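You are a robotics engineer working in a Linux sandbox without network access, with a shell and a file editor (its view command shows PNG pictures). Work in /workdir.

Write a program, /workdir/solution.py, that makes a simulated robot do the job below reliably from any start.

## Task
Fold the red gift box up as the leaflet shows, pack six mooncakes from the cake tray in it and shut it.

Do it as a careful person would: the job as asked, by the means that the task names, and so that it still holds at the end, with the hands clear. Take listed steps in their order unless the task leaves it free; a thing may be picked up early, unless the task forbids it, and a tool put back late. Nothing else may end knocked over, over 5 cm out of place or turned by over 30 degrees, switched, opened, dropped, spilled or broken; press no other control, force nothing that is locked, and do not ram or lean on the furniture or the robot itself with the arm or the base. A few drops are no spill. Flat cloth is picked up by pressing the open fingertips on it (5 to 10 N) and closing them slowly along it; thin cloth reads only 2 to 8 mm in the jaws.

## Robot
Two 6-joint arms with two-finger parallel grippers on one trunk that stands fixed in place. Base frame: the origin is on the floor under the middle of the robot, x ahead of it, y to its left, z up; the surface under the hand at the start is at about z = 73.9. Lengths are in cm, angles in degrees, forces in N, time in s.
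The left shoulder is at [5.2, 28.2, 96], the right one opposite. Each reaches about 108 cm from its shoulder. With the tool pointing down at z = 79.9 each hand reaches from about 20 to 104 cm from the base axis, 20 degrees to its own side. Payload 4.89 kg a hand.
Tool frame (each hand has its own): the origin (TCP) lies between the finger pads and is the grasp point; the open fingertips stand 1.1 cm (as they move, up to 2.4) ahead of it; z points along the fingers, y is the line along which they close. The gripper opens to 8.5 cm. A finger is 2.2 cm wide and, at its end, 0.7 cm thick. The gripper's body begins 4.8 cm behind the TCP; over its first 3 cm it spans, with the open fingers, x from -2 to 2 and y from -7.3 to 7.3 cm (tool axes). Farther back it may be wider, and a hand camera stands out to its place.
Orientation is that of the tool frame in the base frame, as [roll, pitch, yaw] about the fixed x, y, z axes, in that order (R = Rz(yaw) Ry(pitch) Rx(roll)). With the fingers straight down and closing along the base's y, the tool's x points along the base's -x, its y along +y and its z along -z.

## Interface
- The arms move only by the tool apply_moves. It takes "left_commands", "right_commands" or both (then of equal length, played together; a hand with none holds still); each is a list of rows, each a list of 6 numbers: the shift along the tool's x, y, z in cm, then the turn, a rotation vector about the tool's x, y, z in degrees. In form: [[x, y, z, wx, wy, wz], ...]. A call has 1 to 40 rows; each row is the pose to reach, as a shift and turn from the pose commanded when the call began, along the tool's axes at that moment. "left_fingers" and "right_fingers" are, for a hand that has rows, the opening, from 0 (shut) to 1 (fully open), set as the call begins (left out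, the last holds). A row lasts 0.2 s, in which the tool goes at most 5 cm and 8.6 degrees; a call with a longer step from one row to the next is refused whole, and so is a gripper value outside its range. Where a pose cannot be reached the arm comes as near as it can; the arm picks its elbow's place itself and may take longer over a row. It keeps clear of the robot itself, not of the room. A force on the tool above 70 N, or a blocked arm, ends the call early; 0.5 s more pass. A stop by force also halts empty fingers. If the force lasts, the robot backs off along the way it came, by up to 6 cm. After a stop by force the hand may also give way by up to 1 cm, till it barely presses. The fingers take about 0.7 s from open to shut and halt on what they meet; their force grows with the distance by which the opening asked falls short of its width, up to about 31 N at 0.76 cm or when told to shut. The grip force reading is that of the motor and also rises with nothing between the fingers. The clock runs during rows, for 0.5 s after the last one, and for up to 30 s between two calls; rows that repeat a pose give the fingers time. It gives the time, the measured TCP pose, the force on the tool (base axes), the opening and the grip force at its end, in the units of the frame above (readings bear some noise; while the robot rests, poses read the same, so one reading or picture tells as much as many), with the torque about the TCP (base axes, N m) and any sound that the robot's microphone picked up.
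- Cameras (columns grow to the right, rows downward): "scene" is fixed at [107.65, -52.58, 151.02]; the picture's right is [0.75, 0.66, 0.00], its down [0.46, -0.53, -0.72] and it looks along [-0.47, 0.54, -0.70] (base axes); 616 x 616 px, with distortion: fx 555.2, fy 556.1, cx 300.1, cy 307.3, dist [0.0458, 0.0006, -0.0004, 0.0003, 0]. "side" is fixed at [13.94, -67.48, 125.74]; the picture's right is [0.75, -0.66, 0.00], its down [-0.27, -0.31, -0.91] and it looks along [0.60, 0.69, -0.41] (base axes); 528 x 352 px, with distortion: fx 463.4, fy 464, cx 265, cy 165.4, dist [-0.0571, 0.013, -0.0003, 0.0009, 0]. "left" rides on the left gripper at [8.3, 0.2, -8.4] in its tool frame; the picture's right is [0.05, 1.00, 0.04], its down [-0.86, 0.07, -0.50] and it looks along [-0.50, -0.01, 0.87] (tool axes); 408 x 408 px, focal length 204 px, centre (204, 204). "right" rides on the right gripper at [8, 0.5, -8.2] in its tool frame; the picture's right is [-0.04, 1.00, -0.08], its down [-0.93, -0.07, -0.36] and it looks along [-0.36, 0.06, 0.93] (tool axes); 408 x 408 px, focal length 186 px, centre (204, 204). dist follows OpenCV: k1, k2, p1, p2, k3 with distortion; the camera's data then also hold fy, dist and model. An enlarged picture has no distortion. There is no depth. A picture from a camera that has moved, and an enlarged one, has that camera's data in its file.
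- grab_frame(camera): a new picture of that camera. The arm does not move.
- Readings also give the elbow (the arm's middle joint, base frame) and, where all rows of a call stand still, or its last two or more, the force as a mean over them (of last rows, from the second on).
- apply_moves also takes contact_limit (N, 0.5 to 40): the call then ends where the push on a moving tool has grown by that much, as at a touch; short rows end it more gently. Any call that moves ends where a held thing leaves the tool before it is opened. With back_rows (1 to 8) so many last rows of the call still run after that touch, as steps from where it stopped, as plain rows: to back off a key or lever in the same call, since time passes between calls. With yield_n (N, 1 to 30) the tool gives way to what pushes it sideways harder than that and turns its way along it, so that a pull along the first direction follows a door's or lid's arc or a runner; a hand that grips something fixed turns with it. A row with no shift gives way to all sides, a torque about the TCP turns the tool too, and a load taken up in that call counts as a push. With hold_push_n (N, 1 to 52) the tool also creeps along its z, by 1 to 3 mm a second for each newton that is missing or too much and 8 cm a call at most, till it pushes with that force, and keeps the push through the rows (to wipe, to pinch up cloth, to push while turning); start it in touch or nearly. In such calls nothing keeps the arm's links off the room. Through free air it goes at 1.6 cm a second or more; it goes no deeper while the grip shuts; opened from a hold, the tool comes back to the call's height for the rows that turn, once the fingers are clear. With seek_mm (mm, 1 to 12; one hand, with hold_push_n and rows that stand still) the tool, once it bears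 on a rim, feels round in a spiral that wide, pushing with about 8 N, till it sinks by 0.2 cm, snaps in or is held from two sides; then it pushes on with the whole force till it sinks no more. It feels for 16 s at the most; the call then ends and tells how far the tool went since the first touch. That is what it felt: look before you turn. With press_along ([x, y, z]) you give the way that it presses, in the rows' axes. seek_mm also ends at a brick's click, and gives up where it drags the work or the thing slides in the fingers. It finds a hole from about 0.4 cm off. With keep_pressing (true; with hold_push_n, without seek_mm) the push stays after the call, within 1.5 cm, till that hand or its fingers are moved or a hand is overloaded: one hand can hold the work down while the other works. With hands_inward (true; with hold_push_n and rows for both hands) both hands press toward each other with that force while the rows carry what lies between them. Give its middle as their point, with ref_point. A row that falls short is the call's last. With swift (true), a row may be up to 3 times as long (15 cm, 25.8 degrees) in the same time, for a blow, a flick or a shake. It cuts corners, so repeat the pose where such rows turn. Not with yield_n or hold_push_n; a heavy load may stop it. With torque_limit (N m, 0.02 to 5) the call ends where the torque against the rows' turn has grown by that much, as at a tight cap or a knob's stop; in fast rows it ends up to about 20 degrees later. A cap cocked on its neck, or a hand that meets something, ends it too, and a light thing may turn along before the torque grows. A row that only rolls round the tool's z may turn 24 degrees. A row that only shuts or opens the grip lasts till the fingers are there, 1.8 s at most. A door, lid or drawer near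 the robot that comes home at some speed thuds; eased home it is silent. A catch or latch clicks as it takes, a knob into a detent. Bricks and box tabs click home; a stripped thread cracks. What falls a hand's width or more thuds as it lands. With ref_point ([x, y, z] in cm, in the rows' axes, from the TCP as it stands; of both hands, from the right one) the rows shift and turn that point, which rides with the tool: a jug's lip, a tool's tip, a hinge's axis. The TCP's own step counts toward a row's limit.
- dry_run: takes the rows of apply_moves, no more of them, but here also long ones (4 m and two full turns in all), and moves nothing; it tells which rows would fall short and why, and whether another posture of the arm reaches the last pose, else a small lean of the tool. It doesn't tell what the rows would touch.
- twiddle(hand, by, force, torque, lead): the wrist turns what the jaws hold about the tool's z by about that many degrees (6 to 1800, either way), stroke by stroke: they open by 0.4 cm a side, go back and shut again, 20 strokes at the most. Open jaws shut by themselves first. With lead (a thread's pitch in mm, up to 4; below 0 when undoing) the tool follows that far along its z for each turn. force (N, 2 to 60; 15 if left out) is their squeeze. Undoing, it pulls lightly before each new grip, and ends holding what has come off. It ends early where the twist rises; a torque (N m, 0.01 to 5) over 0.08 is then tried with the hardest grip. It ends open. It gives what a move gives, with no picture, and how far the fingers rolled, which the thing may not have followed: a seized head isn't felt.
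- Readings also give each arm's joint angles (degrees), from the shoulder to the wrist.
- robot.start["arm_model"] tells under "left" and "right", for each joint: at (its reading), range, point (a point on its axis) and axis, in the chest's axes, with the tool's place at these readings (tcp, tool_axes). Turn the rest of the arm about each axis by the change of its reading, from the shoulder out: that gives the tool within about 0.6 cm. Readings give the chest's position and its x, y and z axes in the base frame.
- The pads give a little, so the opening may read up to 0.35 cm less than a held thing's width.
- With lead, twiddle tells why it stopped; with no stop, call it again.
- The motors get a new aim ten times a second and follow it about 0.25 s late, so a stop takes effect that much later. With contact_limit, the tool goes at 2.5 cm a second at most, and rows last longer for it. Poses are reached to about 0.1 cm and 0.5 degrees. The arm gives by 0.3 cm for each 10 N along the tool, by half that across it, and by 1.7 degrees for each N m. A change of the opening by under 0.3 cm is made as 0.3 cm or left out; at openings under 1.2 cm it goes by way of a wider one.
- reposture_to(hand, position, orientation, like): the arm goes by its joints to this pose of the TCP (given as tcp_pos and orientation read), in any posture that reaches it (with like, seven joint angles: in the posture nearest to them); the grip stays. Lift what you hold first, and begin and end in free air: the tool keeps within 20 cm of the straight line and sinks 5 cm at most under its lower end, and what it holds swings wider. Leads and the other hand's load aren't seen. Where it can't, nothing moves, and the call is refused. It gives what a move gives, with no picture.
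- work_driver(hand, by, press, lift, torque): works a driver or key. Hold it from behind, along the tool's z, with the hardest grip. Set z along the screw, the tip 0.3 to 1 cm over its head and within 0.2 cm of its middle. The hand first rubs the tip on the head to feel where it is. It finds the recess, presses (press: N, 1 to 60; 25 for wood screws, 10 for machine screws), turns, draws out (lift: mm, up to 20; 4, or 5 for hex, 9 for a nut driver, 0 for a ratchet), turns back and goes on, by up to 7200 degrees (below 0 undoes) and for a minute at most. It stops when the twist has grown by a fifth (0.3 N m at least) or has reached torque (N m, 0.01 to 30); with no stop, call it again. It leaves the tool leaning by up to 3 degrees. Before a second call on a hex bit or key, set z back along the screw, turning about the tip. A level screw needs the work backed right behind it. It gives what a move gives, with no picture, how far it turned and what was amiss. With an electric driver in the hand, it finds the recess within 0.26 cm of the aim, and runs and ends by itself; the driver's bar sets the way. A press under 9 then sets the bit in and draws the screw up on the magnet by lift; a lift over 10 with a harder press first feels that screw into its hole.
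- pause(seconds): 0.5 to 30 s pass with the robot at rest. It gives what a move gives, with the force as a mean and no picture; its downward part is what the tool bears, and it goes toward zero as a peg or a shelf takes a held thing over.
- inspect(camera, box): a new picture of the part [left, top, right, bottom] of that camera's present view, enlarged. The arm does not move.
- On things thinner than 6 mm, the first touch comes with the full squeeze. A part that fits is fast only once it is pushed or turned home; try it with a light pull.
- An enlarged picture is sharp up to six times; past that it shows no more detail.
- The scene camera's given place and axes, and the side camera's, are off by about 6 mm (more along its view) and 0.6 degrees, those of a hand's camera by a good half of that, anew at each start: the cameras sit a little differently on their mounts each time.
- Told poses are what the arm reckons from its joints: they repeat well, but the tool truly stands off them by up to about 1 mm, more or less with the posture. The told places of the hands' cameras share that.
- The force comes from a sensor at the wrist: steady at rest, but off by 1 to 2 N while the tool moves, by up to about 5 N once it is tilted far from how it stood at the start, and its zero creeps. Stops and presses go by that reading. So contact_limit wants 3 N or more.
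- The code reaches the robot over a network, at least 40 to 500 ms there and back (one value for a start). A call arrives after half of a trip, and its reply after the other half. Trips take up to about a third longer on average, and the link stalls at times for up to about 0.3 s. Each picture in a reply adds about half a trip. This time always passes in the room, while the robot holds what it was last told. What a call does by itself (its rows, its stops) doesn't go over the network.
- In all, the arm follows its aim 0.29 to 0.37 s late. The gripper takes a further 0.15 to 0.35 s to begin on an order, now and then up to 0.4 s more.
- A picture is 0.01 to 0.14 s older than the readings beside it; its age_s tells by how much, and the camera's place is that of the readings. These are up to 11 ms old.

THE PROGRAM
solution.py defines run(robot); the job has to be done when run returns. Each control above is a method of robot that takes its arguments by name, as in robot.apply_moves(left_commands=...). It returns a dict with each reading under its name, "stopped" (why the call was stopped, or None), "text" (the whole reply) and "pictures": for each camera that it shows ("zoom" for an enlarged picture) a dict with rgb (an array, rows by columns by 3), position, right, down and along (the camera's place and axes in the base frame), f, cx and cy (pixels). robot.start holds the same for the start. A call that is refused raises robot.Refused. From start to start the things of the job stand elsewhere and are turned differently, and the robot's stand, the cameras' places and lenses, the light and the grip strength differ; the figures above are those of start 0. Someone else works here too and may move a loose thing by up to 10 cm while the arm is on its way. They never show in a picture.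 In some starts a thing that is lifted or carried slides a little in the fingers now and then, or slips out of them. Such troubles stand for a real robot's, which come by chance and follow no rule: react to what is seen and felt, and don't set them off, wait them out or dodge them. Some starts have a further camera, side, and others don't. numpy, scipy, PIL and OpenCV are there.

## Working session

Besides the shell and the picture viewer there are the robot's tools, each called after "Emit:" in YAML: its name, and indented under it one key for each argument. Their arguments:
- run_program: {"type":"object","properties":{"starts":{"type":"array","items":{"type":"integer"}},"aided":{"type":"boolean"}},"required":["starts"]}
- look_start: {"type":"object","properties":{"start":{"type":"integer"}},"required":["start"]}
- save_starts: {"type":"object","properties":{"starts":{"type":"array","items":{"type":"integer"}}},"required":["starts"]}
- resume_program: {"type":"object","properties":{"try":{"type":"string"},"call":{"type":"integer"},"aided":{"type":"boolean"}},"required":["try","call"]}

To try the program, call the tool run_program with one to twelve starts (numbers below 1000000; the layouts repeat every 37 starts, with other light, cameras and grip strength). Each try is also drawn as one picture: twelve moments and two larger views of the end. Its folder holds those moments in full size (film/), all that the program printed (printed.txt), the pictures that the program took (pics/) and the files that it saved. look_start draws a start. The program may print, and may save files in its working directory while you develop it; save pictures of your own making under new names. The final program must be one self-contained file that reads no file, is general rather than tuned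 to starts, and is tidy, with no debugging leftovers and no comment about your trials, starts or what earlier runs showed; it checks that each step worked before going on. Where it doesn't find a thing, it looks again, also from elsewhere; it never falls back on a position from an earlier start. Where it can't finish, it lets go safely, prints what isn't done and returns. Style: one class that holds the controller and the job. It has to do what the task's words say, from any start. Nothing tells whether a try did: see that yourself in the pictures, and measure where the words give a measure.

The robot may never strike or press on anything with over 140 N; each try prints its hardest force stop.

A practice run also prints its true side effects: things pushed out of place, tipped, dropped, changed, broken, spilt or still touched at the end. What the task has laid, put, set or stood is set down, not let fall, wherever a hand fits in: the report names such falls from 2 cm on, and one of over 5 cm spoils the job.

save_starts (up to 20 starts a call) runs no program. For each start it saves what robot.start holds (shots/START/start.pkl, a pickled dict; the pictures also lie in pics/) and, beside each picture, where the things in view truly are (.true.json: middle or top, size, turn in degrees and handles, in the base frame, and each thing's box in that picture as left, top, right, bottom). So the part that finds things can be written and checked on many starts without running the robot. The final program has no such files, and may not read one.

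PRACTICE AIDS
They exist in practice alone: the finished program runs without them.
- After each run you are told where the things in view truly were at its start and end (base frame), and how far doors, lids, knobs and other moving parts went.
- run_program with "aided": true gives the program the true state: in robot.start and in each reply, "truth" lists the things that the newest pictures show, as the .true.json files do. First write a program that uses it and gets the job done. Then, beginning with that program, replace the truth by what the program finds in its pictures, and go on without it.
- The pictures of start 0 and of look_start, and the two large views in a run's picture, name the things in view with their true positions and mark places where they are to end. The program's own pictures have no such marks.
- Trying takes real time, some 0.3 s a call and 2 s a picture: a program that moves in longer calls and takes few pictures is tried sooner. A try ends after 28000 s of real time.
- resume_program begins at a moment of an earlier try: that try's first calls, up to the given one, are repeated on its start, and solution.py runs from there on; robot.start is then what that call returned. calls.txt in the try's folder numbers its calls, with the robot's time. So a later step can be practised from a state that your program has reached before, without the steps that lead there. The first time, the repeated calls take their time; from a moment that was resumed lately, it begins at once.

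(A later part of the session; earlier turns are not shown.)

```bash
cd /workdir && ls && cat build.sh && cat src/a_head.py src/b_arms.py src/c_eyes.py
```

```text
build.sh
common.py
core.py
layouts.py
lib.py
mont.py
old
pics
runs
shots
show.sh
solution.py
src
start0
t1.py
tab.py
tab2.py
v
#!/bin/bash
# build.sh [devfile]: core.py = the parts; solution.py = core + run() or a dev tail
cd /workdir; cat src/[a-y]_*.py > core.py
if [ -n "$1" ]; then cat core.py dev.py $1 > solution.py; else cat core.py src/z_run.py > solution.py; fi
python -m py_compile solution.py
"""Folds the red gift box as its leaflet shows, packs six mooncakes in it and shuts it.

Lengths are in cm, angles in degrees and forces in N. The box frame has its origin on the table
under the middle of the box's floor, with y toward the lid and z up.
"""
import itertools
import re

import cv2
import numpy as np
from scipy import ndimage, optimize
from scipy.spatial import cKDTree
from scipy.spatial.distance import cdist
from scipy.spatial.transform import Rotation

X, Y, Z = np.eye(3)
HANDS = ("left", "right")
OTHER = {"left": "right", "right": "left"}
OUTWARD = {"left": 1, "right": -1}
CARD = 0.15  # thickness of the card
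WALL = 5.2  # height of the box's walls
LID = 13.77  # from the lid's hinge to the flap's
BRIM = 4.47  # depth of the wings and of the flap


def mirrored(half):
    return half + [(-x, y) for x, y in reversed(half)]


def cut_blank():
    """Panel name -> (parent, a point of its crease, its way out from the crease, flat outline)."""
    panels = {
        "floor": (None, (0, 0), (0, 1), mirrored([(9.6, -7.2), (9.6, 7.2)])),
        "front wall": ("floor", (0, -7.2), (0, -1), mirrored([(9.73, -7.2), (9.73, -12.4)])),
        "wall top": ("front wall", (0, -12.4), (0, -1), mirrored([(9.4, -12.4), (9.4, -12.9)])),
        "inner wall": ("wall top", (0, -12.9), (0, -1), mirrored(
            [(9.4, -12.9), (9.1, -17.87), (7, -17.87), (7, -18.08), (3.7, -18.08), (3.7, -17.87)])),
        "back wall": ("floor", (0, 7.2), (0, 1), mirrored([(9.73, 7.2), (9.73, 12.4)])),
        "lid": ("back wall", (0, 12.4), (0, 1), mirrored([(9.3, 12.4), (9.3, 26.17)])),
        "flap": ("lid", (0, 26.17), (0, 1), mirrored([(8.8, 26.17), (7.65, 30.64)])),
    }
    wing = [(9.3, 12.85), (10, 13), (10.8, 13.5), (11.4, 14.1), (13.77, 17.87), (13.77, 23.95), (9.3, 25.7)]
    for end, sx in (("near", -1), ("far", 1)):
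        side = [(9.6, -6.95), (14.8, -6.95), (14.8, 6.95), (9.6, 6.95)]
        panels[f"{end} side"] = ("floor", (sx * 9.6, 0), (sx, 0), np.multiply(side, (sx, 1)))
        panels[f"{end} wing"] = ("lid", (sx * 9.3, 20.5), (sx, 0), np.multiply(wing, (sx, 1)))
        for corner, sy, far in (("front", -1, 12.9), ("back", 1, 12.57)):
            ear = [(9.8, 6.95), (14.66, 6.95), (14.66, far - 2), (13.67, far), (9.8, far)]
            panels[f"{end} {corner} ear"] = (f"{end} side", (sx * 9.6, sy * 6.95), (0, sy), np.multiply(ear, (sx, sy)))
    return {name: (parent, np.append(hinge, CARD / 2), np.append(out, 0.0), np.insert(np.array(outline, float), 2, CARD / 2, 1))
            for name, (parent, hinge, out, outline) in panels.items()}


PANELS = cut_blank()


def cos(angle):
    return np.cos(np.radians(angle))


def sin(angle):
    return np.sin(np.radians(angle))


def unit(vectors):
    return vectors / (np.linalg.norm(vectors, axis=-1, keepdims=True) + 1e-9)


def turn(vector):
    """The matrix of a rotation vector."""
    return cv2.Rodrigues(np.radians(np.asarray(vector, float)))[0]


def pose(position, rotation=np.eye(3)):
    matrix = np.eye(4)
    matrix[:3, :3], matrix[:3, 3] = rotation, position
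    return matrix


def carry(matrix, points):
    return np.asarray(points) @ matrix[:3, :3].T + matrix[:3, 3]


def attitude(yaw=0, lean=(0, 0)):
    """Fingers down, the camera toward -x at yaw 0, and the wrist leaning toward (x, y) by that much."""
    return turn([-lean[1], lean[0], 0]) @ turn(yaw * Z) @ np.diag([-1.0, 1, -1])


def attitude_of(tcp):
    """(yaw, lean x, lean y) of a hand's pose."""
    back = -tcp[:3, 2]
    lean = unit(back[:2]) * np.degrees(np.arctan2(np.hypot(*back[:2]), back[2]))
    ahead = -turn([lean[1], -lean[0], 0]) @ tcp[:3, 0]
    return np.array([np.degrees(np.arctan2(ahead[1], ahead[0])), *lean])


def finger_length(opening):
    """How far the fingertips stand ahead of the TCP."""
    return np.interp(opening, [0, 2, 4, 6, 7.5, 8.5], [2.4, 2.38, 2.22, 1.9, 1.5, 1.1])


def fingertip(point, rotation, opening=0):
    """The TCP pose that puts the middle of the fingertips at a point."""
    return pose(point, rotation) @ pose(-finger_length(opening) * Z)


def gap(a, b):
    """Distance and angle between two poses."""
    trace = np.sum(a[:3, :3] * b[:3, :3])
    return np.linalg.norm(a[:3, 3] - b[:3, 3]), np.degrees(np.arccos(np.clip((trace - 1) / 2, -1, 1)))


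def blend(a, b, share):
    """A pose between two others; the yaw never passes through 180 degrees, where the wrist ends."""
    yaw, *lean = attitude_of(a) * (1 - share) + attitude_of(b) * share
    return pose(a[:3, 3] * (1 - share) + b[:3, 3] * share, attitude(yaw, lean))


def subdivide(paths, step, swing=7.5):
    """Cuts the hands' equally long paths into common rows, without their first poses."""
    rows = {hand: [] for hand in paths}
    for legs in zip(*(zip(path, path[1:]) for path in paths.values())):
        size = max(max(gap(a, b)[0] / step, np.linalg.norm(attitude_of(a) - attitude_of(b)) / swing) for a, b in legs)
        count = max(1, int(np.ceil(size - 1e-6)))
        for hand, (a, b) in zip(paths, legs):
            rows[hand] += [blend(a, b, (k + 1) / count) for k in range(count)]
    return rows


def fold(angles):
    """Panel name -> the motion that takes it from the flat blank to its place in the box frame."""
    frames = {None: np.eye(4)}
    for name, (parent, hinge, out, _) in PANELS.items():
        rotation = turn(angles[name] * np.array([out[1], -out[0], 0]))
        frames[name] = frames[parent] @ pose(hinge - rotation @ hinge, rotation)
    return frames


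def rim_points(outline, spacing):
    """Points along a polygon's sides, and the sides' directions there."""
    points, ways = [], []
    for a, b in zip(outline, np.roll(outline, -1, 0)):
        count = int(np.linalg.norm(b - a) / spacing + 0.3)
        points += [a + (b - a) * (k + 0.5) / count for k in range(count)]
        ways += [unit(b - a)] * count
    return np.array(points), np.array(ways)


RIMS = {name: rim_points(panel[3], 0.7) for name, panel in PANELS.items()}


def sample(image, pixels, outside=np.nan):
    """An image's values at (column, row) places."""
    return ndimage.map_coordinates(image, [pixels[..., 1], pixels[..., 0]], output=float, order=1, cval=outside)


def shade(image, hull, value=1):
    """Fills a polygon that is given in fractions of pixels."""
    cv2.fillPoly(image, [np.round(np.clip(hull, -4000, 4000) * 16).astype(np.int32)], value, shift=4)


class BoxPacker:
    """The controller of both arms, their eyes and the job."""

    def __init__(self, robot):
        self.robot = robot
        self.reading = robot.start
        self.aim = {hand: self.measured(hand) for hand in HANDS}
        self.jaws = {hand: min(self.width(hand), 8.5) for hand in HANDS}
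        self.lens = {hand: np.linalg.inv(self.aim[hand]) @ self.camera_pose(robot.start["pictures"][hand]) for hand in HANDS}
        self.mount_error = {camera: np.zeros(6) for camera in robot.start["pictures"]}
        self.overviews = {camera: self.view(camera, picture) for camera, picture in robot.start["pictures"].items()}
        self.card_red = {}  # camera -> redness of the table and of the card
        self.table = 74.0
        self.place = None  # x, y and yaw of the box
        self.angles = dict.fromkeys(PANELS, 0.0)
        self.bent = set()  # panels whose creases have been worked on
        self.table_edge = None  # inward normal and offset of the edge next to the robot
        self.fixtures = np.zeros((0, 3))  # points on the leaflet and over the tray
        self.cakes = []
        self.cake_size = np.array([4.6, 2.6])  # diameter and height, until they are measured

    # ---------------------------------------------------------------- readings and motion

    def measured(self, hand):
        rotation = Rotation.from_euler("xyz", self.reading[hand + "_orientation"], degrees=True)
        return pose(self.reading[hand + "_tcp_pos"], rotation.as_matrix())

    def force(self, hand):
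        return np.array(self.reading.get(hand + "_mean force", self.reading[hand + "_wrist_force"]))

    def width(self, hand):
        return self.reading[hand + "_gripper_width"]

    def squeeze(self, hand):
        return self.reading[hand + "_finger_force"]

    def move(self, paths=None, jaws=None, step=4.5, dwell=0, touch=None, loaded=False):
        """Takes hands through lists of poses, together, and tells whether they got to the end.

        A push that grows by `touch` ends the move; so does losing the load of a `loaded` hand.
        """
        jaws = dict(jaws or {})
        paths = {hand: [self.aim[hand]] for hand in jaws} | (paths or {})
        count = max(map(len, paths.values())) + dwell
        rows = subdivide({hand: [self.aim[hand], *path] + [path[-1]] * (count - len(path))
                          for hand, path in paths.items()}, step)
        self.jaws.update(jaws)
        done, total = 0, len(next(iter(rows.values())))
        while done < total:
            order = {"contact_limit": touch} if touch else {}
            order |= {hand + "_fingers": float(np.clip(jaws.pop(hand) / 8.5, 0, 1)) for hand in list(jaws)}
            for hand in rows:
                steps = np.linalg.inv(self.aim[hand]) @ np.array(rows[hand][done:done + 40])
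                turns = Rotation.from_matrix(steps[:, :3, :3]).as_rotvec(degrees=True)
                order[hand + "_commands"] = np.hstack([steps[:, :3, 3], turns]).tolist()
            self.reading = self.robot.apply_moves(**order)
            why = self.reading["stopped"]
            for hand in rows:
                self.aim[hand] = self.measured(hand) if why else rows[hand][done:done + 40][-1]
            if not why:
                done += 40
            elif "left the tool" in why and not loaded:
                row = re.search(r"row (\d+)", why)
                done += max(1, int(row[1]) - 2) if row else 1
                rows_left = subdivide({hand: [self.aim[hand], *rows[hand][min(done, total - 1):]] for hand in rows}, step)
                rows, done, total = rows_left, 0, len(next(iter(rows_left.values())))
            elif touch or loaded:
                return False
            else:
                raise RuntimeError(why)
        return True

    # ---------------------------------------------------------------- reach and clearance

    def hand_spheres(self, hand, opening):
        """Spheres (x, y, z, radius) in the tool frame that cover a hand and its camera, fingers first."""
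        pad, tip = opening / 2, finger_length(opening)
        finger = [(x, pad + y, tip - z, r) for y, z, r in ((0.4, 0.5, 0.55), (0.55, 1.7, 0.65), (0.7, 3.1, 0.8))
                  for x in (-0.55, 0.55)]
        finger += [(x, pad + 0.75, tip - 4.6, 0.95) for x in (-1.1, 1.1)]
        finger += [(0, pad + 2.4, tip - 5.3, 0.9), (0, 4.1 + 0.58 * pad, -4.6 - 0.42 * pad, 1.1),
                   (0, 5.5 + 0.15 * pad, -6.3 - 0.56 * pad, 1.2), (0, 1 + pad / 2, -5.2, 2.1), (0, 1.6, -8.4, 3.1)]
        spheres = [(x, side * y, z, r) for x, y, z, r in finger for side in (-1, 1)]
        spheres += [(0, 0, -11.7, 4.2), (0, 0, -15.7, 4.4), (0, 0, -20, 4.6), (0, 0, -24.2, 5), (0, 0, -27.5, 4.5)]
        spheres += [(-4.5, 0, -12, 2.7), (5.5, 0, -10.5, 1.5), (*carry(self.lens[hand], -1.6 * Z), 2.7)]
        return np.array(spheres)

    def posture(self, hand, tcps, opening):
        """For each TCP pose, the centres of the spheres that cover arm and hand; their radii; the reach to spare."""
        tcps = np.reshape(tcps, (-1, 4, 4))
        side = OUTWARD[hand]
        shoulder = np.array([6, side * 42, 96.0])
        wrist = tcps[:, :3, 3] - 24.2 * tcps[:, :3, 2]
        dx, dy = (wrist - shoulder)[:, :2].T
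        heading = np.arctan2(dy, dx) + side * np.arcsin(np.minimum(1, 13.4 / np.hypot(dx, dy)))
        across = np.stack([-np.sin(heading), np.cos(heading), 0 * heading], 1)
        link = unit(np.cross(tcps[:, :3, 2], across))
        knee = wrist - 10 * link
        forearm_end = knee + side * 13.4 * across
        span = np.linalg.norm(forearm_end - shoulder, axis=1)
        way = unit(forearm_end - shoulder)
        along = np.minimum(42.5, (span ** 2 + 42.5 ** 2 - 39.2 ** 2) / (2 * span))[:, None]
        elbow = shoulder + along * way + np.sqrt(42.5 ** 2 - along ** 2) * np.cross(way, across)
        roll = np.degrees(np.arccos(np.clip(-np.sum(tcps[:, :3, 0] * link, 1), -1, 1)))
        arm = [wrist - 5 * link, knee, knee - 3 * link] + [knee + side * d * across for d in (6, 11, 15)]
        arm += [forearm_end + (elbow - forearm_end) * share for share in (0.15, 0.3, 0.45, 0.6)]
        own = self.hand_spheres(hand, opening)
        centres = np.einsum("nij,kj->nki", tcps[:, :3, :3], own[:, :3]) + tcps[:, None, :3, 3]
        return (np.concatenate([centres, np.stack(arm, 1)], 1), np.append(own[:, 3], [4.8] * len(arm)),
                np.minimum(80.7 - span, (168 - roll) / 4))

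    # ---------------------------------------------------------------- pictures

    @staticmethod
    def camera_pose(picture):
        return pose(picture["position"], np.transpose([picture["right"], picture["down"], picture["along"]]))

    def view(self, camera, picture):
        """A picture with its redness, its camera's pose and the part of it that the robot leaves open."""
        rgb = cv2.GaussianBlur(np.asarray(picture["rgb"], np.float32), (0, 0), 0.8)
        view = {"camera": camera, "rgb": rgb, "red": (rgb[..., 0] - rgb[..., 1]) / (rgb[..., 0] + rgb[..., 1] + 8),
                "pose": self.camera_pose(picture), "dist": picture.get("dist"),
                "mount": self.measured(camera)[:3, :3] if camera in HANDS else np.eye(3),
                "focal": np.array([picture["f"], picture.get("fy") or picture["f"]]),
                "centre": np.array([picture["cx"], picture["cy"]]) - 0.5, "open": np.ones(rgb.shape[:2], np.uint8)}
        ring = np.arange(0, 360, 30)[:, None]
        for hand in HANDS:
            centres, radii, _ = self.posture(hand, self.measured(hand), self.width(hand))
            for centre, radius in zip(centres[0], radii + (0.5 if camera == hand else 0.9)):
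                ray = centre - view["pose"][:3, 3]
                if ray @ view["pose"][:3, 2] > radius + 1:
                    a = unit(np.cross(ray, view["pose"][:3, 0]))
                    disc = centre + radius * (cos(ring) * a + sin(ring) * unit(np.cross(ray, a)))
                    shade(view["open"], self.project(view, disc), 0)
        return view

    def project(self, view, points, error=None):
        """Pixels of points in the base frame, with the camera's mounting error taken out."""
        error = self.mount_error[view["camera"]] if error is None else error
        axes = turn(view["mount"] @ error[3:]) @ view["pose"][:3, :3]
        seen = (points - view["pose"][:3, 3] - view["mount"] @ error[:3]) @ axes
        flat = seen[..., :2] / np.maximum(seen[..., 2:], 0.3)
        if view["dist"] is not None:
            k1, k2, p1, p2, k3 = view["dist"]
            x, y = flat[..., :1], flat[..., 1:]
            r2 = np.minimum(x * x + y * y, 1.5)
            skew = np.concatenate([2 * p1 * x * y + p2 * (r2 + 2 * x * x), 2 * p2 * x * y + p1 * (r2 + 2 * y * y)], -1)
            flat = flat * (1 + k1 * r2 + k2 * r2 ** 2 + k3 * r2 ** 3) + skew
        return flat * view["focal"] + view["centre"]

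    def snap(self, camera, middle=None, radius=32):
        """A new view; of a fixed camera, enlarged round a point if one is given."""
        if middle is None or camera in HANDS:
            return self.view(camera, self.robot.grab_frame(camera=camera)["pictures"][camera])
        whole = self.overviews[camera]
        size = np.array(whole["red"].shape[::-1])
        half = min(whole["focal"][0] * radius / np.linalg.norm(middle - whole["pose"][:3, 3]), size.min() / 2)
        centre = np.clip(self.project(whole, middle), half, size - half)
        box = [int(value) for value in (*(centre - half), *(centre + half))]
        return self.view(camera, self.robot.inspect(camera=camera, box=box)["pictures"]["zoom"])

    def level_grid(self, middle, radius, cell, height):
        """A square of points on a level plane; rows go with x and columns with y."""
        steps = np.arange(-radius, radius + cell / 2, cell)
        x, y = np.meshgrid(middle[0] + steps, middle[1] + steps, indexing="ij")
        return np.stack([x, y, np.full_like(x, self.table + height)], -1)

    # ---------------------------------------------------------------- seeing the box

    def box_frame(self, place=None):
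        x, y, yaw = self.place if place is None else place
        return pose([x, y, self.table], turn(yaw * Z))

    def silhouette(self, view, place, angles):
        mask = np.zeros_like(view["open"])
        box, frames = self.box_frame(place), fold(angles)
        for name, panel in PANELS.items():
            shade(mask, self.project(view, carry(box @ frames[name], panel[3])))
        return mask

    def search_box(self, views):
        """The place on the table where the box's shape stands out most as red."""
        middle = np.array([72.0, 10.0]) if self.place is None else self.place[:2]
        yaws = np.arange(-180, 180, 5) if self.place is None else self.place[2] + np.arange(-60, 61, 4)
        reach = 50 if self.place is None else 18
        wide, narrow = (self.level_grid(middle, radius, 0.5, 0) for radius in (reach + 36, 36))
        scores = 0
        for view in views:
            pixels = self.project(view, wide)
            seen = (sample(view["open"], pixels, 0) > 0.99).astype(np.float32)
            red = np.nan_to_num(sample(view["red"], pixels)).astype(np.float32)
            if seen.sum() < 4000:
                continue
            card = self.card_red[view["camera"]][1] if view["camera"] in self.card_red else np.sort(red[seen > 0])[-1200]
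            vote = np.clip((red - card) / 0.05 + 1.8, -1, 1).astype(np.float32) * seen
            shapes = (sample(self.silhouette(view, [*middle, yaw], self.angles), self.project(view, narrow), 0) for yaw in yaws)
            scores = scores + np.array([cv2.matchTemplate(vote, shape.astype(np.float32), cv2.TM_CCORR) for shape in shapes])
        if np.max(scores) < 300:
            raise RuntimeError("the box is not in sight")
        best, row, column = np.unravel_index(np.argmax(scores), scores.shape)
        return np.array([*(middle + np.array([row, column]) * 0.5 - reach), yaws[best]], float)

    def match_outline(self, view, place, angles, reach):
        """Pairs points on the model's outline with the nearest red-to-not-red edges within `reach` cm.

        Gives the points' panels, the points in the flat blank, the edges' pixels and outward
        normals, the cm that a pixel spans, and the number of outline points that are in sight.
        """
        box, frames = self.box_frame(place), fold(angles)
        owner, flat, points, ways = [], [], [], []
        for index, (name, (rim, along)) in enumerate(RIMS.items()):
            frame = box @ frames[name]
            face = rim + Z * CARD / 2 * np.sign(frame[:3, 2] @ (view["pose"][:3, 3] - carry(frame, rim[0])))
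            owner += [index] * len(rim)
            flat.append(face), points.append(carry(frame, face)), ways.append(along @ frame[:3, :3].T)
        owner, flat, points, ways = np.array(owner), np.vstack(flat), np.vstack(points), np.vstack(ways)
        pixels = self.project(view, points)
        normals = unit(self.project(view, points + 0.1 * ways) - pixels) @ np.array([[0, 1], [-1, 0]])
        scale = (points - view["pose"][:3, 3]) @ view["pose"][:3, 2] / view["focal"][0]
        mask = self.silhouette(view, place, angles)
        ahead, behind = (sample(mask, pixels + sign * np.array([2.5, 4, 6])[:, None, None] * normals).mean(0) for sign in (1, -1))
        normals[ahead > behind] *= -1
        keep = (np.minimum(ahead, behind) < 0.05) & (np.maximum(ahead, behind) > 0.6) & (scale * view["focal"][0] > 4)
        keep &= sample(view["open"], pixels, 0) > 0.99
        owner, flat, pixels, normals, scale = owner[keep], flat[keep], pixels[keep], normals[keep], scale[keep]
        if keep.sum() < 5:
            return owner[:0], flat[:0], pixels[:0], normals[:0], scale[:0], 0
        steps = np.arange(-40, 40.1, 0.5)
        line = pixels[:, None] + steps[:, None] * normals[:, None]
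        red = np.where(sample(view["open"], line, 0) > 0.99, sample(view["red"], line), np.nan)
        drop = -ndimage.gaussian_filter1d(red, 2, axis=1, order=1, truncate=3)
        inside, beyond = np.roll(red, 6, 1), np.roll(red, -6, 1)
        table, card = self.card_red[view["camera"]]
        level = (table + card) / 2
        good = (inside > level) & (beyond < level + 0.2 * (card - table)) & (drop > 0.04 * (card - table))
        offset = np.abs(steps) / np.maximum(reach / scale, 2.5)[:, None]
        merit = np.where(good & (offset < 1), drop * (1 - 0.3 * offset ** 2), 0)
        best, rows = np.clip(merit.argmax(1), 1, len(steps) - 2), np.arange(len(merit))
        before, peak, after = (drop[rows, best + k] for k in (-1, 0, 1))
        found = (merit.max(1) > 0) & (2 * peak > before + after)
        shift = steps[best] + 0.25 * np.clip((after - before) / np.where(found, 2 * peak - before - after, 1), -2, 2)
        edges = pixels + shift[:, None] * normals
        return owner[found], flat[found], edges[found], normals[found], scale[found], len(found)

    def learn_colours(self, views, place):
        """Notes how red the card and the table round it look to each camera."""
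        for camera in {view["camera"] for view in views}:
            card, table = [], []
            for view in (view for view in views if view["camera"] == camera):
                mask = self.silhouette(view, place, self.angles)
                card += list(view["red"][(cv2.erode(mask, np.ones((9, 9))) & view["open"]) > 0])
                ring = cv2.dilate(mask, np.ones((49, 49))) - cv2.dilate(mask, np.ones((19, 19)))
                table += list(view["red"][(ring & view["open"]) > 0])
            if min(len(card), len(table)) > 300:
                self.card_red[camera] = np.percentile(table, 65), np.median(card)

    def fit_box(self, views, place, calibrate=False):
        """Fits the box's place and bent creases, or else the cameras' mounts, to its outline in the views.

        Gives the place, the angles, the mounting errors and, for each view, how many points of
        the outline agree and how many are in sight.
        """
        views = [view for view in views if view["camera"] in self.card_red]
        creases = sorted(self.bent)
        cameras = sorted({view["camera"] for view in views}) if calibrate else []
        guess = np.concatenate([place, [self.angles[name] for name in creases], np.zeros(6 * len(cameras))])
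        doubt = np.concatenate([[2, 2, 6], [8] * len(creases), *([[0.6] * 6] * len(cameras))])

        def unpack(values):
            errors = values[3 + len(creases):].reshape(-1, 6)
            return values[:3], self.angles | dict(zip(creases, values[3:])), self.mount_error | dict(zip(cameras, errors))

        def misfits(values, matches):
            where, angles, errors = unpack(values)
            folded = fold(angles)
            frames = self.box_frame(where) @ np.array([folded[name] for name in PANELS])
            for view, (owner, flat, edges, normals, scale, _) in zip(views, matches):
                points = np.einsum("nij,nj->ni", frames[owner, :3, :3], flat) + frames[owner, :3, 3]
                yield np.sum((self.project(view, points, errors[view["camera"]]) - edges) * normals, 1) * scale

        def cost(values, matches, tolerance):
            misfit = np.concatenate(list(misfits(values, matches)))
            return np.append(misfit / (1 + (misfit / tolerance) ** 2) ** 0.4, 0.15 * (values - guess) / doubt)

        values, kept = guess, self.mount_error
        for reach in (2.2, 1.2, 0.6, 0.4):
            where, angles, self.mount_error = unpack(values)
            matches = [self.match_outline(view, where, angles, reach) for view in views]
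            values = optimize.least_squares(cost, values, args=(matches, reach / 3), x_scale=doubt, max_nfev=8).x
        counts = [(np.sum(np.abs(misfit) < 0.2), match[-1]) for misfit, match in zip(misfits(values, matches), matches)]
        result = *unpack(values), np.array(counts)
        self.mount_error = kept
        return result
```

```bash
cd /workdir && cat old/lib.py old/e4.py
```

```text
import numpy as np, cv2, pickle, time
from scipy.spatial.transform import Rotation as Rot
from PIL import Image
import builtins
def print(*a):
    with open('log.txt','a') as f: builtins.print(*a,file=f)
np.set_printoptions(precision=2,suppress=True,linewidth=200)
def rot(ax,deg):
    ax=np.asarray(ax,float); return Rot.from_rotvec(ax/np.linalg.norm(ax)*np.radians(deg)).as_matrix()
X,Y,Z=np.eye(3)
DOWN=np.diag([-1.,1,-1])
def pose(p,R=np.eye(3)):
    T=np.eye(4);T[:3,:3]=R;T[:3,3]=p;return T
def between(A,B,s):
    w=Rot.from_matrix(A[:3,:3].T@B[:3,:3]).as_rotvec()
    return pose(A[:3,3]*(1-s)+B[:3,3]*s,A[:3,:3]@Rot.from_rotvec(w*s).as_matrix())
def gap(A,B):
    return np.linalg.norm(A[:3,3]-B[:3,3]),np.degrees(Rot.from_matrix(A[:3,:3].T@B[:3,:3]).magnitude())
def project(p,P):
    P=np.asarray(P,float); d=P-np.asarray(p['position'])
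    z=d@np.asarray(p['along']); x=d@np.asarray(p['right'])/z; y=d@np.asarray(p['down'])/z
    if p.get('dist') is not None:
        k1,k2,p1,p2,k3=p['dist']; r2=x*x+y*y; k=1+k1*r2+k2*r2**2+k3*r2**3
        x,y=x*k+2*p1*x*y+p2*(r2+2*x*x), y*k+p1*(r2+2*y*y)+2*p2*x*y
    u=p['f']*x+p['cx']; v=p.get('fy',p['f'])*y+p['cy']
    u=np.where(z>0,u,-1e4)
    return np.stack([u,v],-1)
class Count:
    def __init__(s,r): s._r=r; s.n=0; s.start=r.start; s.Refused=r.Refused
    def __getattr__(s,k):
        f=getattr(s._r,k)
        def g(**kw):
            s.n+=1; return f(**kw)
        return g
class Dev:
    def ck(s,name):
        print('CHECKPOINT',name,s.r.n); pickle.dump(dict(cmd=s.cmd,B=s.B,n=s.r.n,last=s.last),open(f'ck_{name}.pkl','wb'))
    def load(s,path):
        c=pickle.load(open('/workdir/runs/'+path+'.pkl','rb')); s.cmd=c['cmd']; s.B=c['B']; s.r.n+=c['n']
    def __init__(s,robot):
        s.r=robot=Count(robot); s.last=robot.start; s.cams=dict(robot.start.get('pictures',{}))
        if 'left_tcp_pos' not in s.last: s.last=robot.pause(seconds=0.5)
        s.cmd={h:s.meas(h) for h in('left','right')}
        s.T={}; s.n=0
        s.note(robot.start)
    def note(s,r):
        if r.get('truth'):
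            tr=r['truth']; tr=tr['things'] if isinstance(tr,dict) else tr
            s.cakes=[t for t in tr if t['name']=='mooncake']
            s.now={t['name'].replace('red gift box ',''):t for t in tr}
            s.T.update(s.now)
    def box(s):
        b=s.T['red gift box']; return pose(np.array(b['centre'])-[0,0,.1],rot(Z,b['yaw']))
    def angles(s):
        b=s.now.get('red gift box',{})
        return f"box {b.get('centre')} {b.get('yaw')} {b.get('tilt')} "+' '.join(f"{''.join(w[0] for w in k.split())}={t['now']:.0f}" for k,t in sorted(s.now.items()) if 'now' in t and abs(t['now'])>.5)
    def meas(s,h):
        return pose(s.last[h+'_tcp_pos'],Rot.from_euler('xyz',s.last[h+'_orientation'],degrees=True).as_matrix())
    def F(s,h): return np.array(s.last[h+'_wrist_force'])
    def go(s,left=None,right=None,lf=None,rf=None,v=4.5,w=8,hold=0,**kw):
        P={h:([p] if np.ndim(p)==2 else list(p)) for h,p in(('left',left),('right',right)) if p is not None}
        for h,f in(('left',lf),('right',rf)):
            if f is not None and h not in P: P[h]=[s.cmd[h]]
        n=max(map(len,P.values()))
        for h in P: P[h]=[s.cmd[h]]+P[h]+[P[h][-1]]*(n-len(P[h]))
        rows={h:[] for h in P}
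        for i in range(n):
            k=max(1,int(np.ceil(max(max(g[0]/v,g[1]/w) for g in[gap(P[h][i],P[h][i+1]) for h in P])-1e-6)))
            for h in P: rows[h]+=[between(P[h][i],P[h][i+1],(j+1)/k) for j in range(k)]
        for h in P: rows[h]+=[rows[h][-1]]*hold
        N=len(next(iter(rows.values())))
        for a in range(0,N,40):
            A=dict(kw)
            for h in P:
                I=np.linalg.inv(s.cmd[h]); A[h+'_commands']=[[*map(float,(I@T)[:3,3]),*map(float,Rot.from_matrix((I@T)[:3,:3]).as_rotvec(degrees=True))] for T in rows[h][a:a+40]]
            if a==0:
                if lf is not None:A['left_fingers']=float(lf)/8.5
                if rf is not None:A['right_fingers']=float(rf)/8.5
            r=s.r.apply_moves(**A); s.last=r; s.note(r)
            for h in P: s.cmd[h]=rows[h][a:a+40][-1]
            if r['stopped'] or 'hold_push_n' in kw:
                if r['stopped']: print('   STOP',r['stopped'][:170])
                if r['stopped'] and ('limit and' in r['stopped'] or 'blocked' in r['stopped']) and 'contact_limit' not in kw: raise SystemExit
                for h in P: s.cmd[h]=s.meas(h)
                break
            for h in P:
                g=gap(s.cmd[h],s.meas(h))
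                if g[0]>1 or g[1]>4: print('   OFF',h,np.round(g,1))
        return r
    def frame(s,cam):
        r=s.r.grab_frame(camera=cam); s.note(r); s.cams[cam]=r['pictures'][cam]; return s.cams[cam]
    def zoom(s,cam,P,rad,name=None):
        if cam not in s.cams or cam in('left','right'): s.frame(cam)
        c=s.cams[cam]; uv=project(c,P); d=(np.asarray(P)-c['position'])@c['along']; H,W=c['rgb'].shape[:2]
        k=min(c['f']*rad/d,min(H,W)/2)
        u=np.clip(uv[0],k,W-k);v=np.clip(uv[1],k,H-k)
        r=s.r.inspect(camera=cam,box=[int(u-k),int(v-k),int(u+k),int(v+k)]); s.note(r)
        p=r['pictures']['zoom']; s.keep(p,name or cam); return p
    def keep(s,p,name):
        Image.fromarray(p['rgb']).save(f'k{s.n:02d}_{name}.png'); pickle.dump(p,open(f'k{s.n:02d}_{name}.pkl','wb')); s.n+=1
def ori(yaw=0,lean=(0,0)):
    l=np.array([-lean[1],lean[0],0.])
    return Rot.from_rotvec(l,degrees=True).as_matrix()@rot(Z,yaw)@DOWN
def tiplen(w): return np.interp(w,[0,2,4,6,7.5,8.5],[2.4,2.38,2.22,1.9,1.5,1.1])
OT={'left':'right','right':'left'}
PIV={'back wall':(0,7.2),'front wall':(0,-7.2),'left side':(-9.6,0),'right side':(9.6,0)}
class M(Dev):
    def locate(s):
        s.frame('scene')
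        b=s.now['red gift box']; c=np.array(b['centre']); A=[(0,0)];Q=[c[:2]]
        for k,p in PIV.items():
            if k in s.now: A.append(p);Q.append(s.now[k]['pivot'][:2])
        A=np.array(A)@[1,1j];Q=np.array(Q)@[1,1j]
        y=np.angle(np.sum((Q-Q.mean())*np.conj(A-A.mean()))+30*np.exp(1j*np.radians(b['yaw'])))
        o=Q.mean()-A.mean()*np.exp(1j*y)
        s.B=pose([o.real,o.imag,73.94],rot(Z,np.degrees(y))); print('locate',np.round(o,2),np.degrees(y).round(1),s.angles())
    def tip(s,p,R,w=0): return s.B@pose(p,R)@pose([0,0,-tiplen(w)])
    def rep(s,tag):
        I=np.linalg.inv(s.B)
        snd=[l for l in s.last['text'].split('\n') if 'sound' in l or 'click' in l or 'heard' in l]
        print(tag,*[f"{h[0]} {(I@s.meas(h)@[0,0,2.4,1])[:3]} F{np.array(s.last.get(h+'_mean force',s.F(h))).round(1)} w{s.last[h+'_gripper_width']}" for h in('left','right')],s.angles(),*snd)
    def mv(s,h,P,f=None,**kw): return s.go(**{h:P,h[0]+'f':f},**kw)
    def up(s,T,z=11):
        T=T.copy(); T[2,3]=max(T[2,3],s.B[2,3]+z); return T
    def setup(s,h,T,w,hp,hR,hw,force=24):
        o=OT[h]
        cs=np.array([[a*1.1,b*(hw/2+.75),0] for a in(-1,1) for b in(-1,1)])@hR.T
        H=lambda z:s.tip([*hp,z+.15-cs[:,2].min()],hR,hw)
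        s.go(**{h:s.up(s.cmd[h]),o:s.up(s.cmd[o])})
        s.go(**{h:[s.up(T),T],o:[s.up(H(1)),H(1)],h[0]+'f':w,o[0]+'f':hw})
        s.mv(o,H(-force/22),v=.5); s.rep('hold')
    def hook(s,h,hinge,e,L,yaw,over,hp,hR,hw,c=.55,top=60):
        R=ori(yaw); e=np.array([*e,0.]); O=np.array([*hinge,0.])
        at=lambda r,z:s.tip(O+e*(r+1.1)+Z*z,R)
        if hp is None: s.grip(h,at(L+.6,.8),0,1,-1)
        else: s.setup(h,at(L+.6,.8),0,hp,hR,hw)
        s.mv(h,[at(L+.6,-.15),at(L-c,-.1),at(L-c,.35),at(L+.2,.2),at(L+.2,-.15),at(L-c,-.1)],v=.2); s.rep('push')
        P=[]
        for a in range(0,top+1,5):
            r=L-np.interp(a,[20,60],[c,.25]);A=np.radians(a)
            P.append(at(r*np.cos(A),r*np.sin(A)-.05))
        s.mv(h,P); s.rep('arc')
        if over:
            def ov(a):
                r=np.interp(a,[90,130],[L-1.4,L-.7]);A=np.radians(a); return at(r*np.cos(A)+.08*np.sin(A),.08+r*np.sin(A)-.08*np.cos(A))
            s.mv(h,[ov(a) for a in np.linspace(90,over,6)],v=1,hold=1); s.rep('over')
            s.mv(h,[ov(a) for a in np.linspace(over,90,4)]+[at(2,3.5)],v=1.5); s.rep('rel')
    def grip(s,h,T,w,sx,sy):
        o=OT[h]
        G=lambda u:s.tip([sx*(9.6-u),-sy*3,2.6],ori(90*sy,(0,-sy*20)),0)
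        s.go(**{h:s.up(s.cmd[h],9.5),o:s.up(s.cmd[o],9.5)})
        s.go(**{h:[s.up(T,9.5),T],o:[s.up(G(-.3),9.5),G(-.3)],h[0]+'f':w,o[0]+'f':3})
        s.mv(o,G(0),f=0,hold=3); s.rep('grip')
    def ear(s,h,sx,sy):
        o=OT[h]; R=ori(-90*sy);w=4.5 if sy>0 else 0
        at=lambda u,v,z=1.6:s.tip([sx*(9.6-u),sy*(6.95+v),z],R,w)
        off=w/2+.4 if w else 0
        arc=lambda a:at(3.2*np.sin(np.radians(a))-off,3.2*np.cos(np.radians(a)))
        s.grip(h,at(-5.5-off,3.2),w,sx,sy)
        if w:
            s.mv(h,[arc(a) for a in range(0,121,20)]+[at(.3,-2.6)],v=1.2)
            s.mv(h,at(.3,-2.6),f=.8,hold=3); s.rep('pinch')
            s.mv(h,[at(.3,-2.6)]*3+[arc(a) for a in(120,90,60,45)],f=w)
        else:
            s.mv(h,[arc(a) for a in range(0,121,20)],v=1.2); s.rep('ear')
            s.mv(h,[arc(a) for a in(90,60,30)])
        s.mv(o,s.cmd[o],f=3,hold=2); s.rep('rel')
    def front(s):
        s.hook('right',(8.05,-7.2),(0,-1),10.67,90,0,None,None,None,c=.4)
        R=ori(90)
        s.mv('right',[s.tip([8.05,-8.3-u,z],R) for u,z in((2.5,9.3),(0,9))],v=1.5); s.rep('up')
        s.mv('right',[s.tip([8.05,-8.3-u,z],R) for u,z in((2.5,9),(6,7.5),(11,6))]); s.rep('rel')
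        s.locate(); s.ck('front')
    def roll(s):
        R=ori(0); w=3.6
        at=lambda u,z:s.tip([0,-7.2+u,z],R,0)
        lead=lambda u,z:at(u-.75-w/2,z)
        s.mv('right',lead(-10,5.5),f=w)
        s.mv('right',[lead(-10.6*np.cos(a),10.6*np.sin(a)-1.3) for a in np.radians([45,60,75,90])],v=1.5); s.rep('90')
        for a in(30,60,85):
            s.mv('right',[lead(.2+3.8*np.sin(b),5.4+3.8*np.cos(b)) for b in np.radians([a-13,a])],v=1); s.rep(a)
        for z in(4.5,3.2,1.7):
            s.mv('right',lead(4,z),v=.7); s.rep(z)
        s.mv('right',at(-.1+1.2,1.7),f=2.4,hold=2); s.rep(w)
        s.mv('right',at(-.1+1.2,.6),f=2.4,hold=2); s.rep(w); s.ck('pre')
        for w in(1.8,1.4,1,.6,0):
            s.mv('right',at(-.1+max(w,.7)/2,.6),f=w,hold=2); s.rep(w); print(s.last['right_finger_force'])
        print(s.last['text'].split('chest axes')[1],list(s.last))
        s.pic()
        s.mv('right',at(.25,.6),f=4,hold=2); s.rep('open')
        s.mv('right',at(.25,9)); s.rep('open')
    def pic(s):
        s.zoom('side',s.B[:3,3],18); s.zoom('scene',s.B[:3,3]+[0,5,0],24)
```

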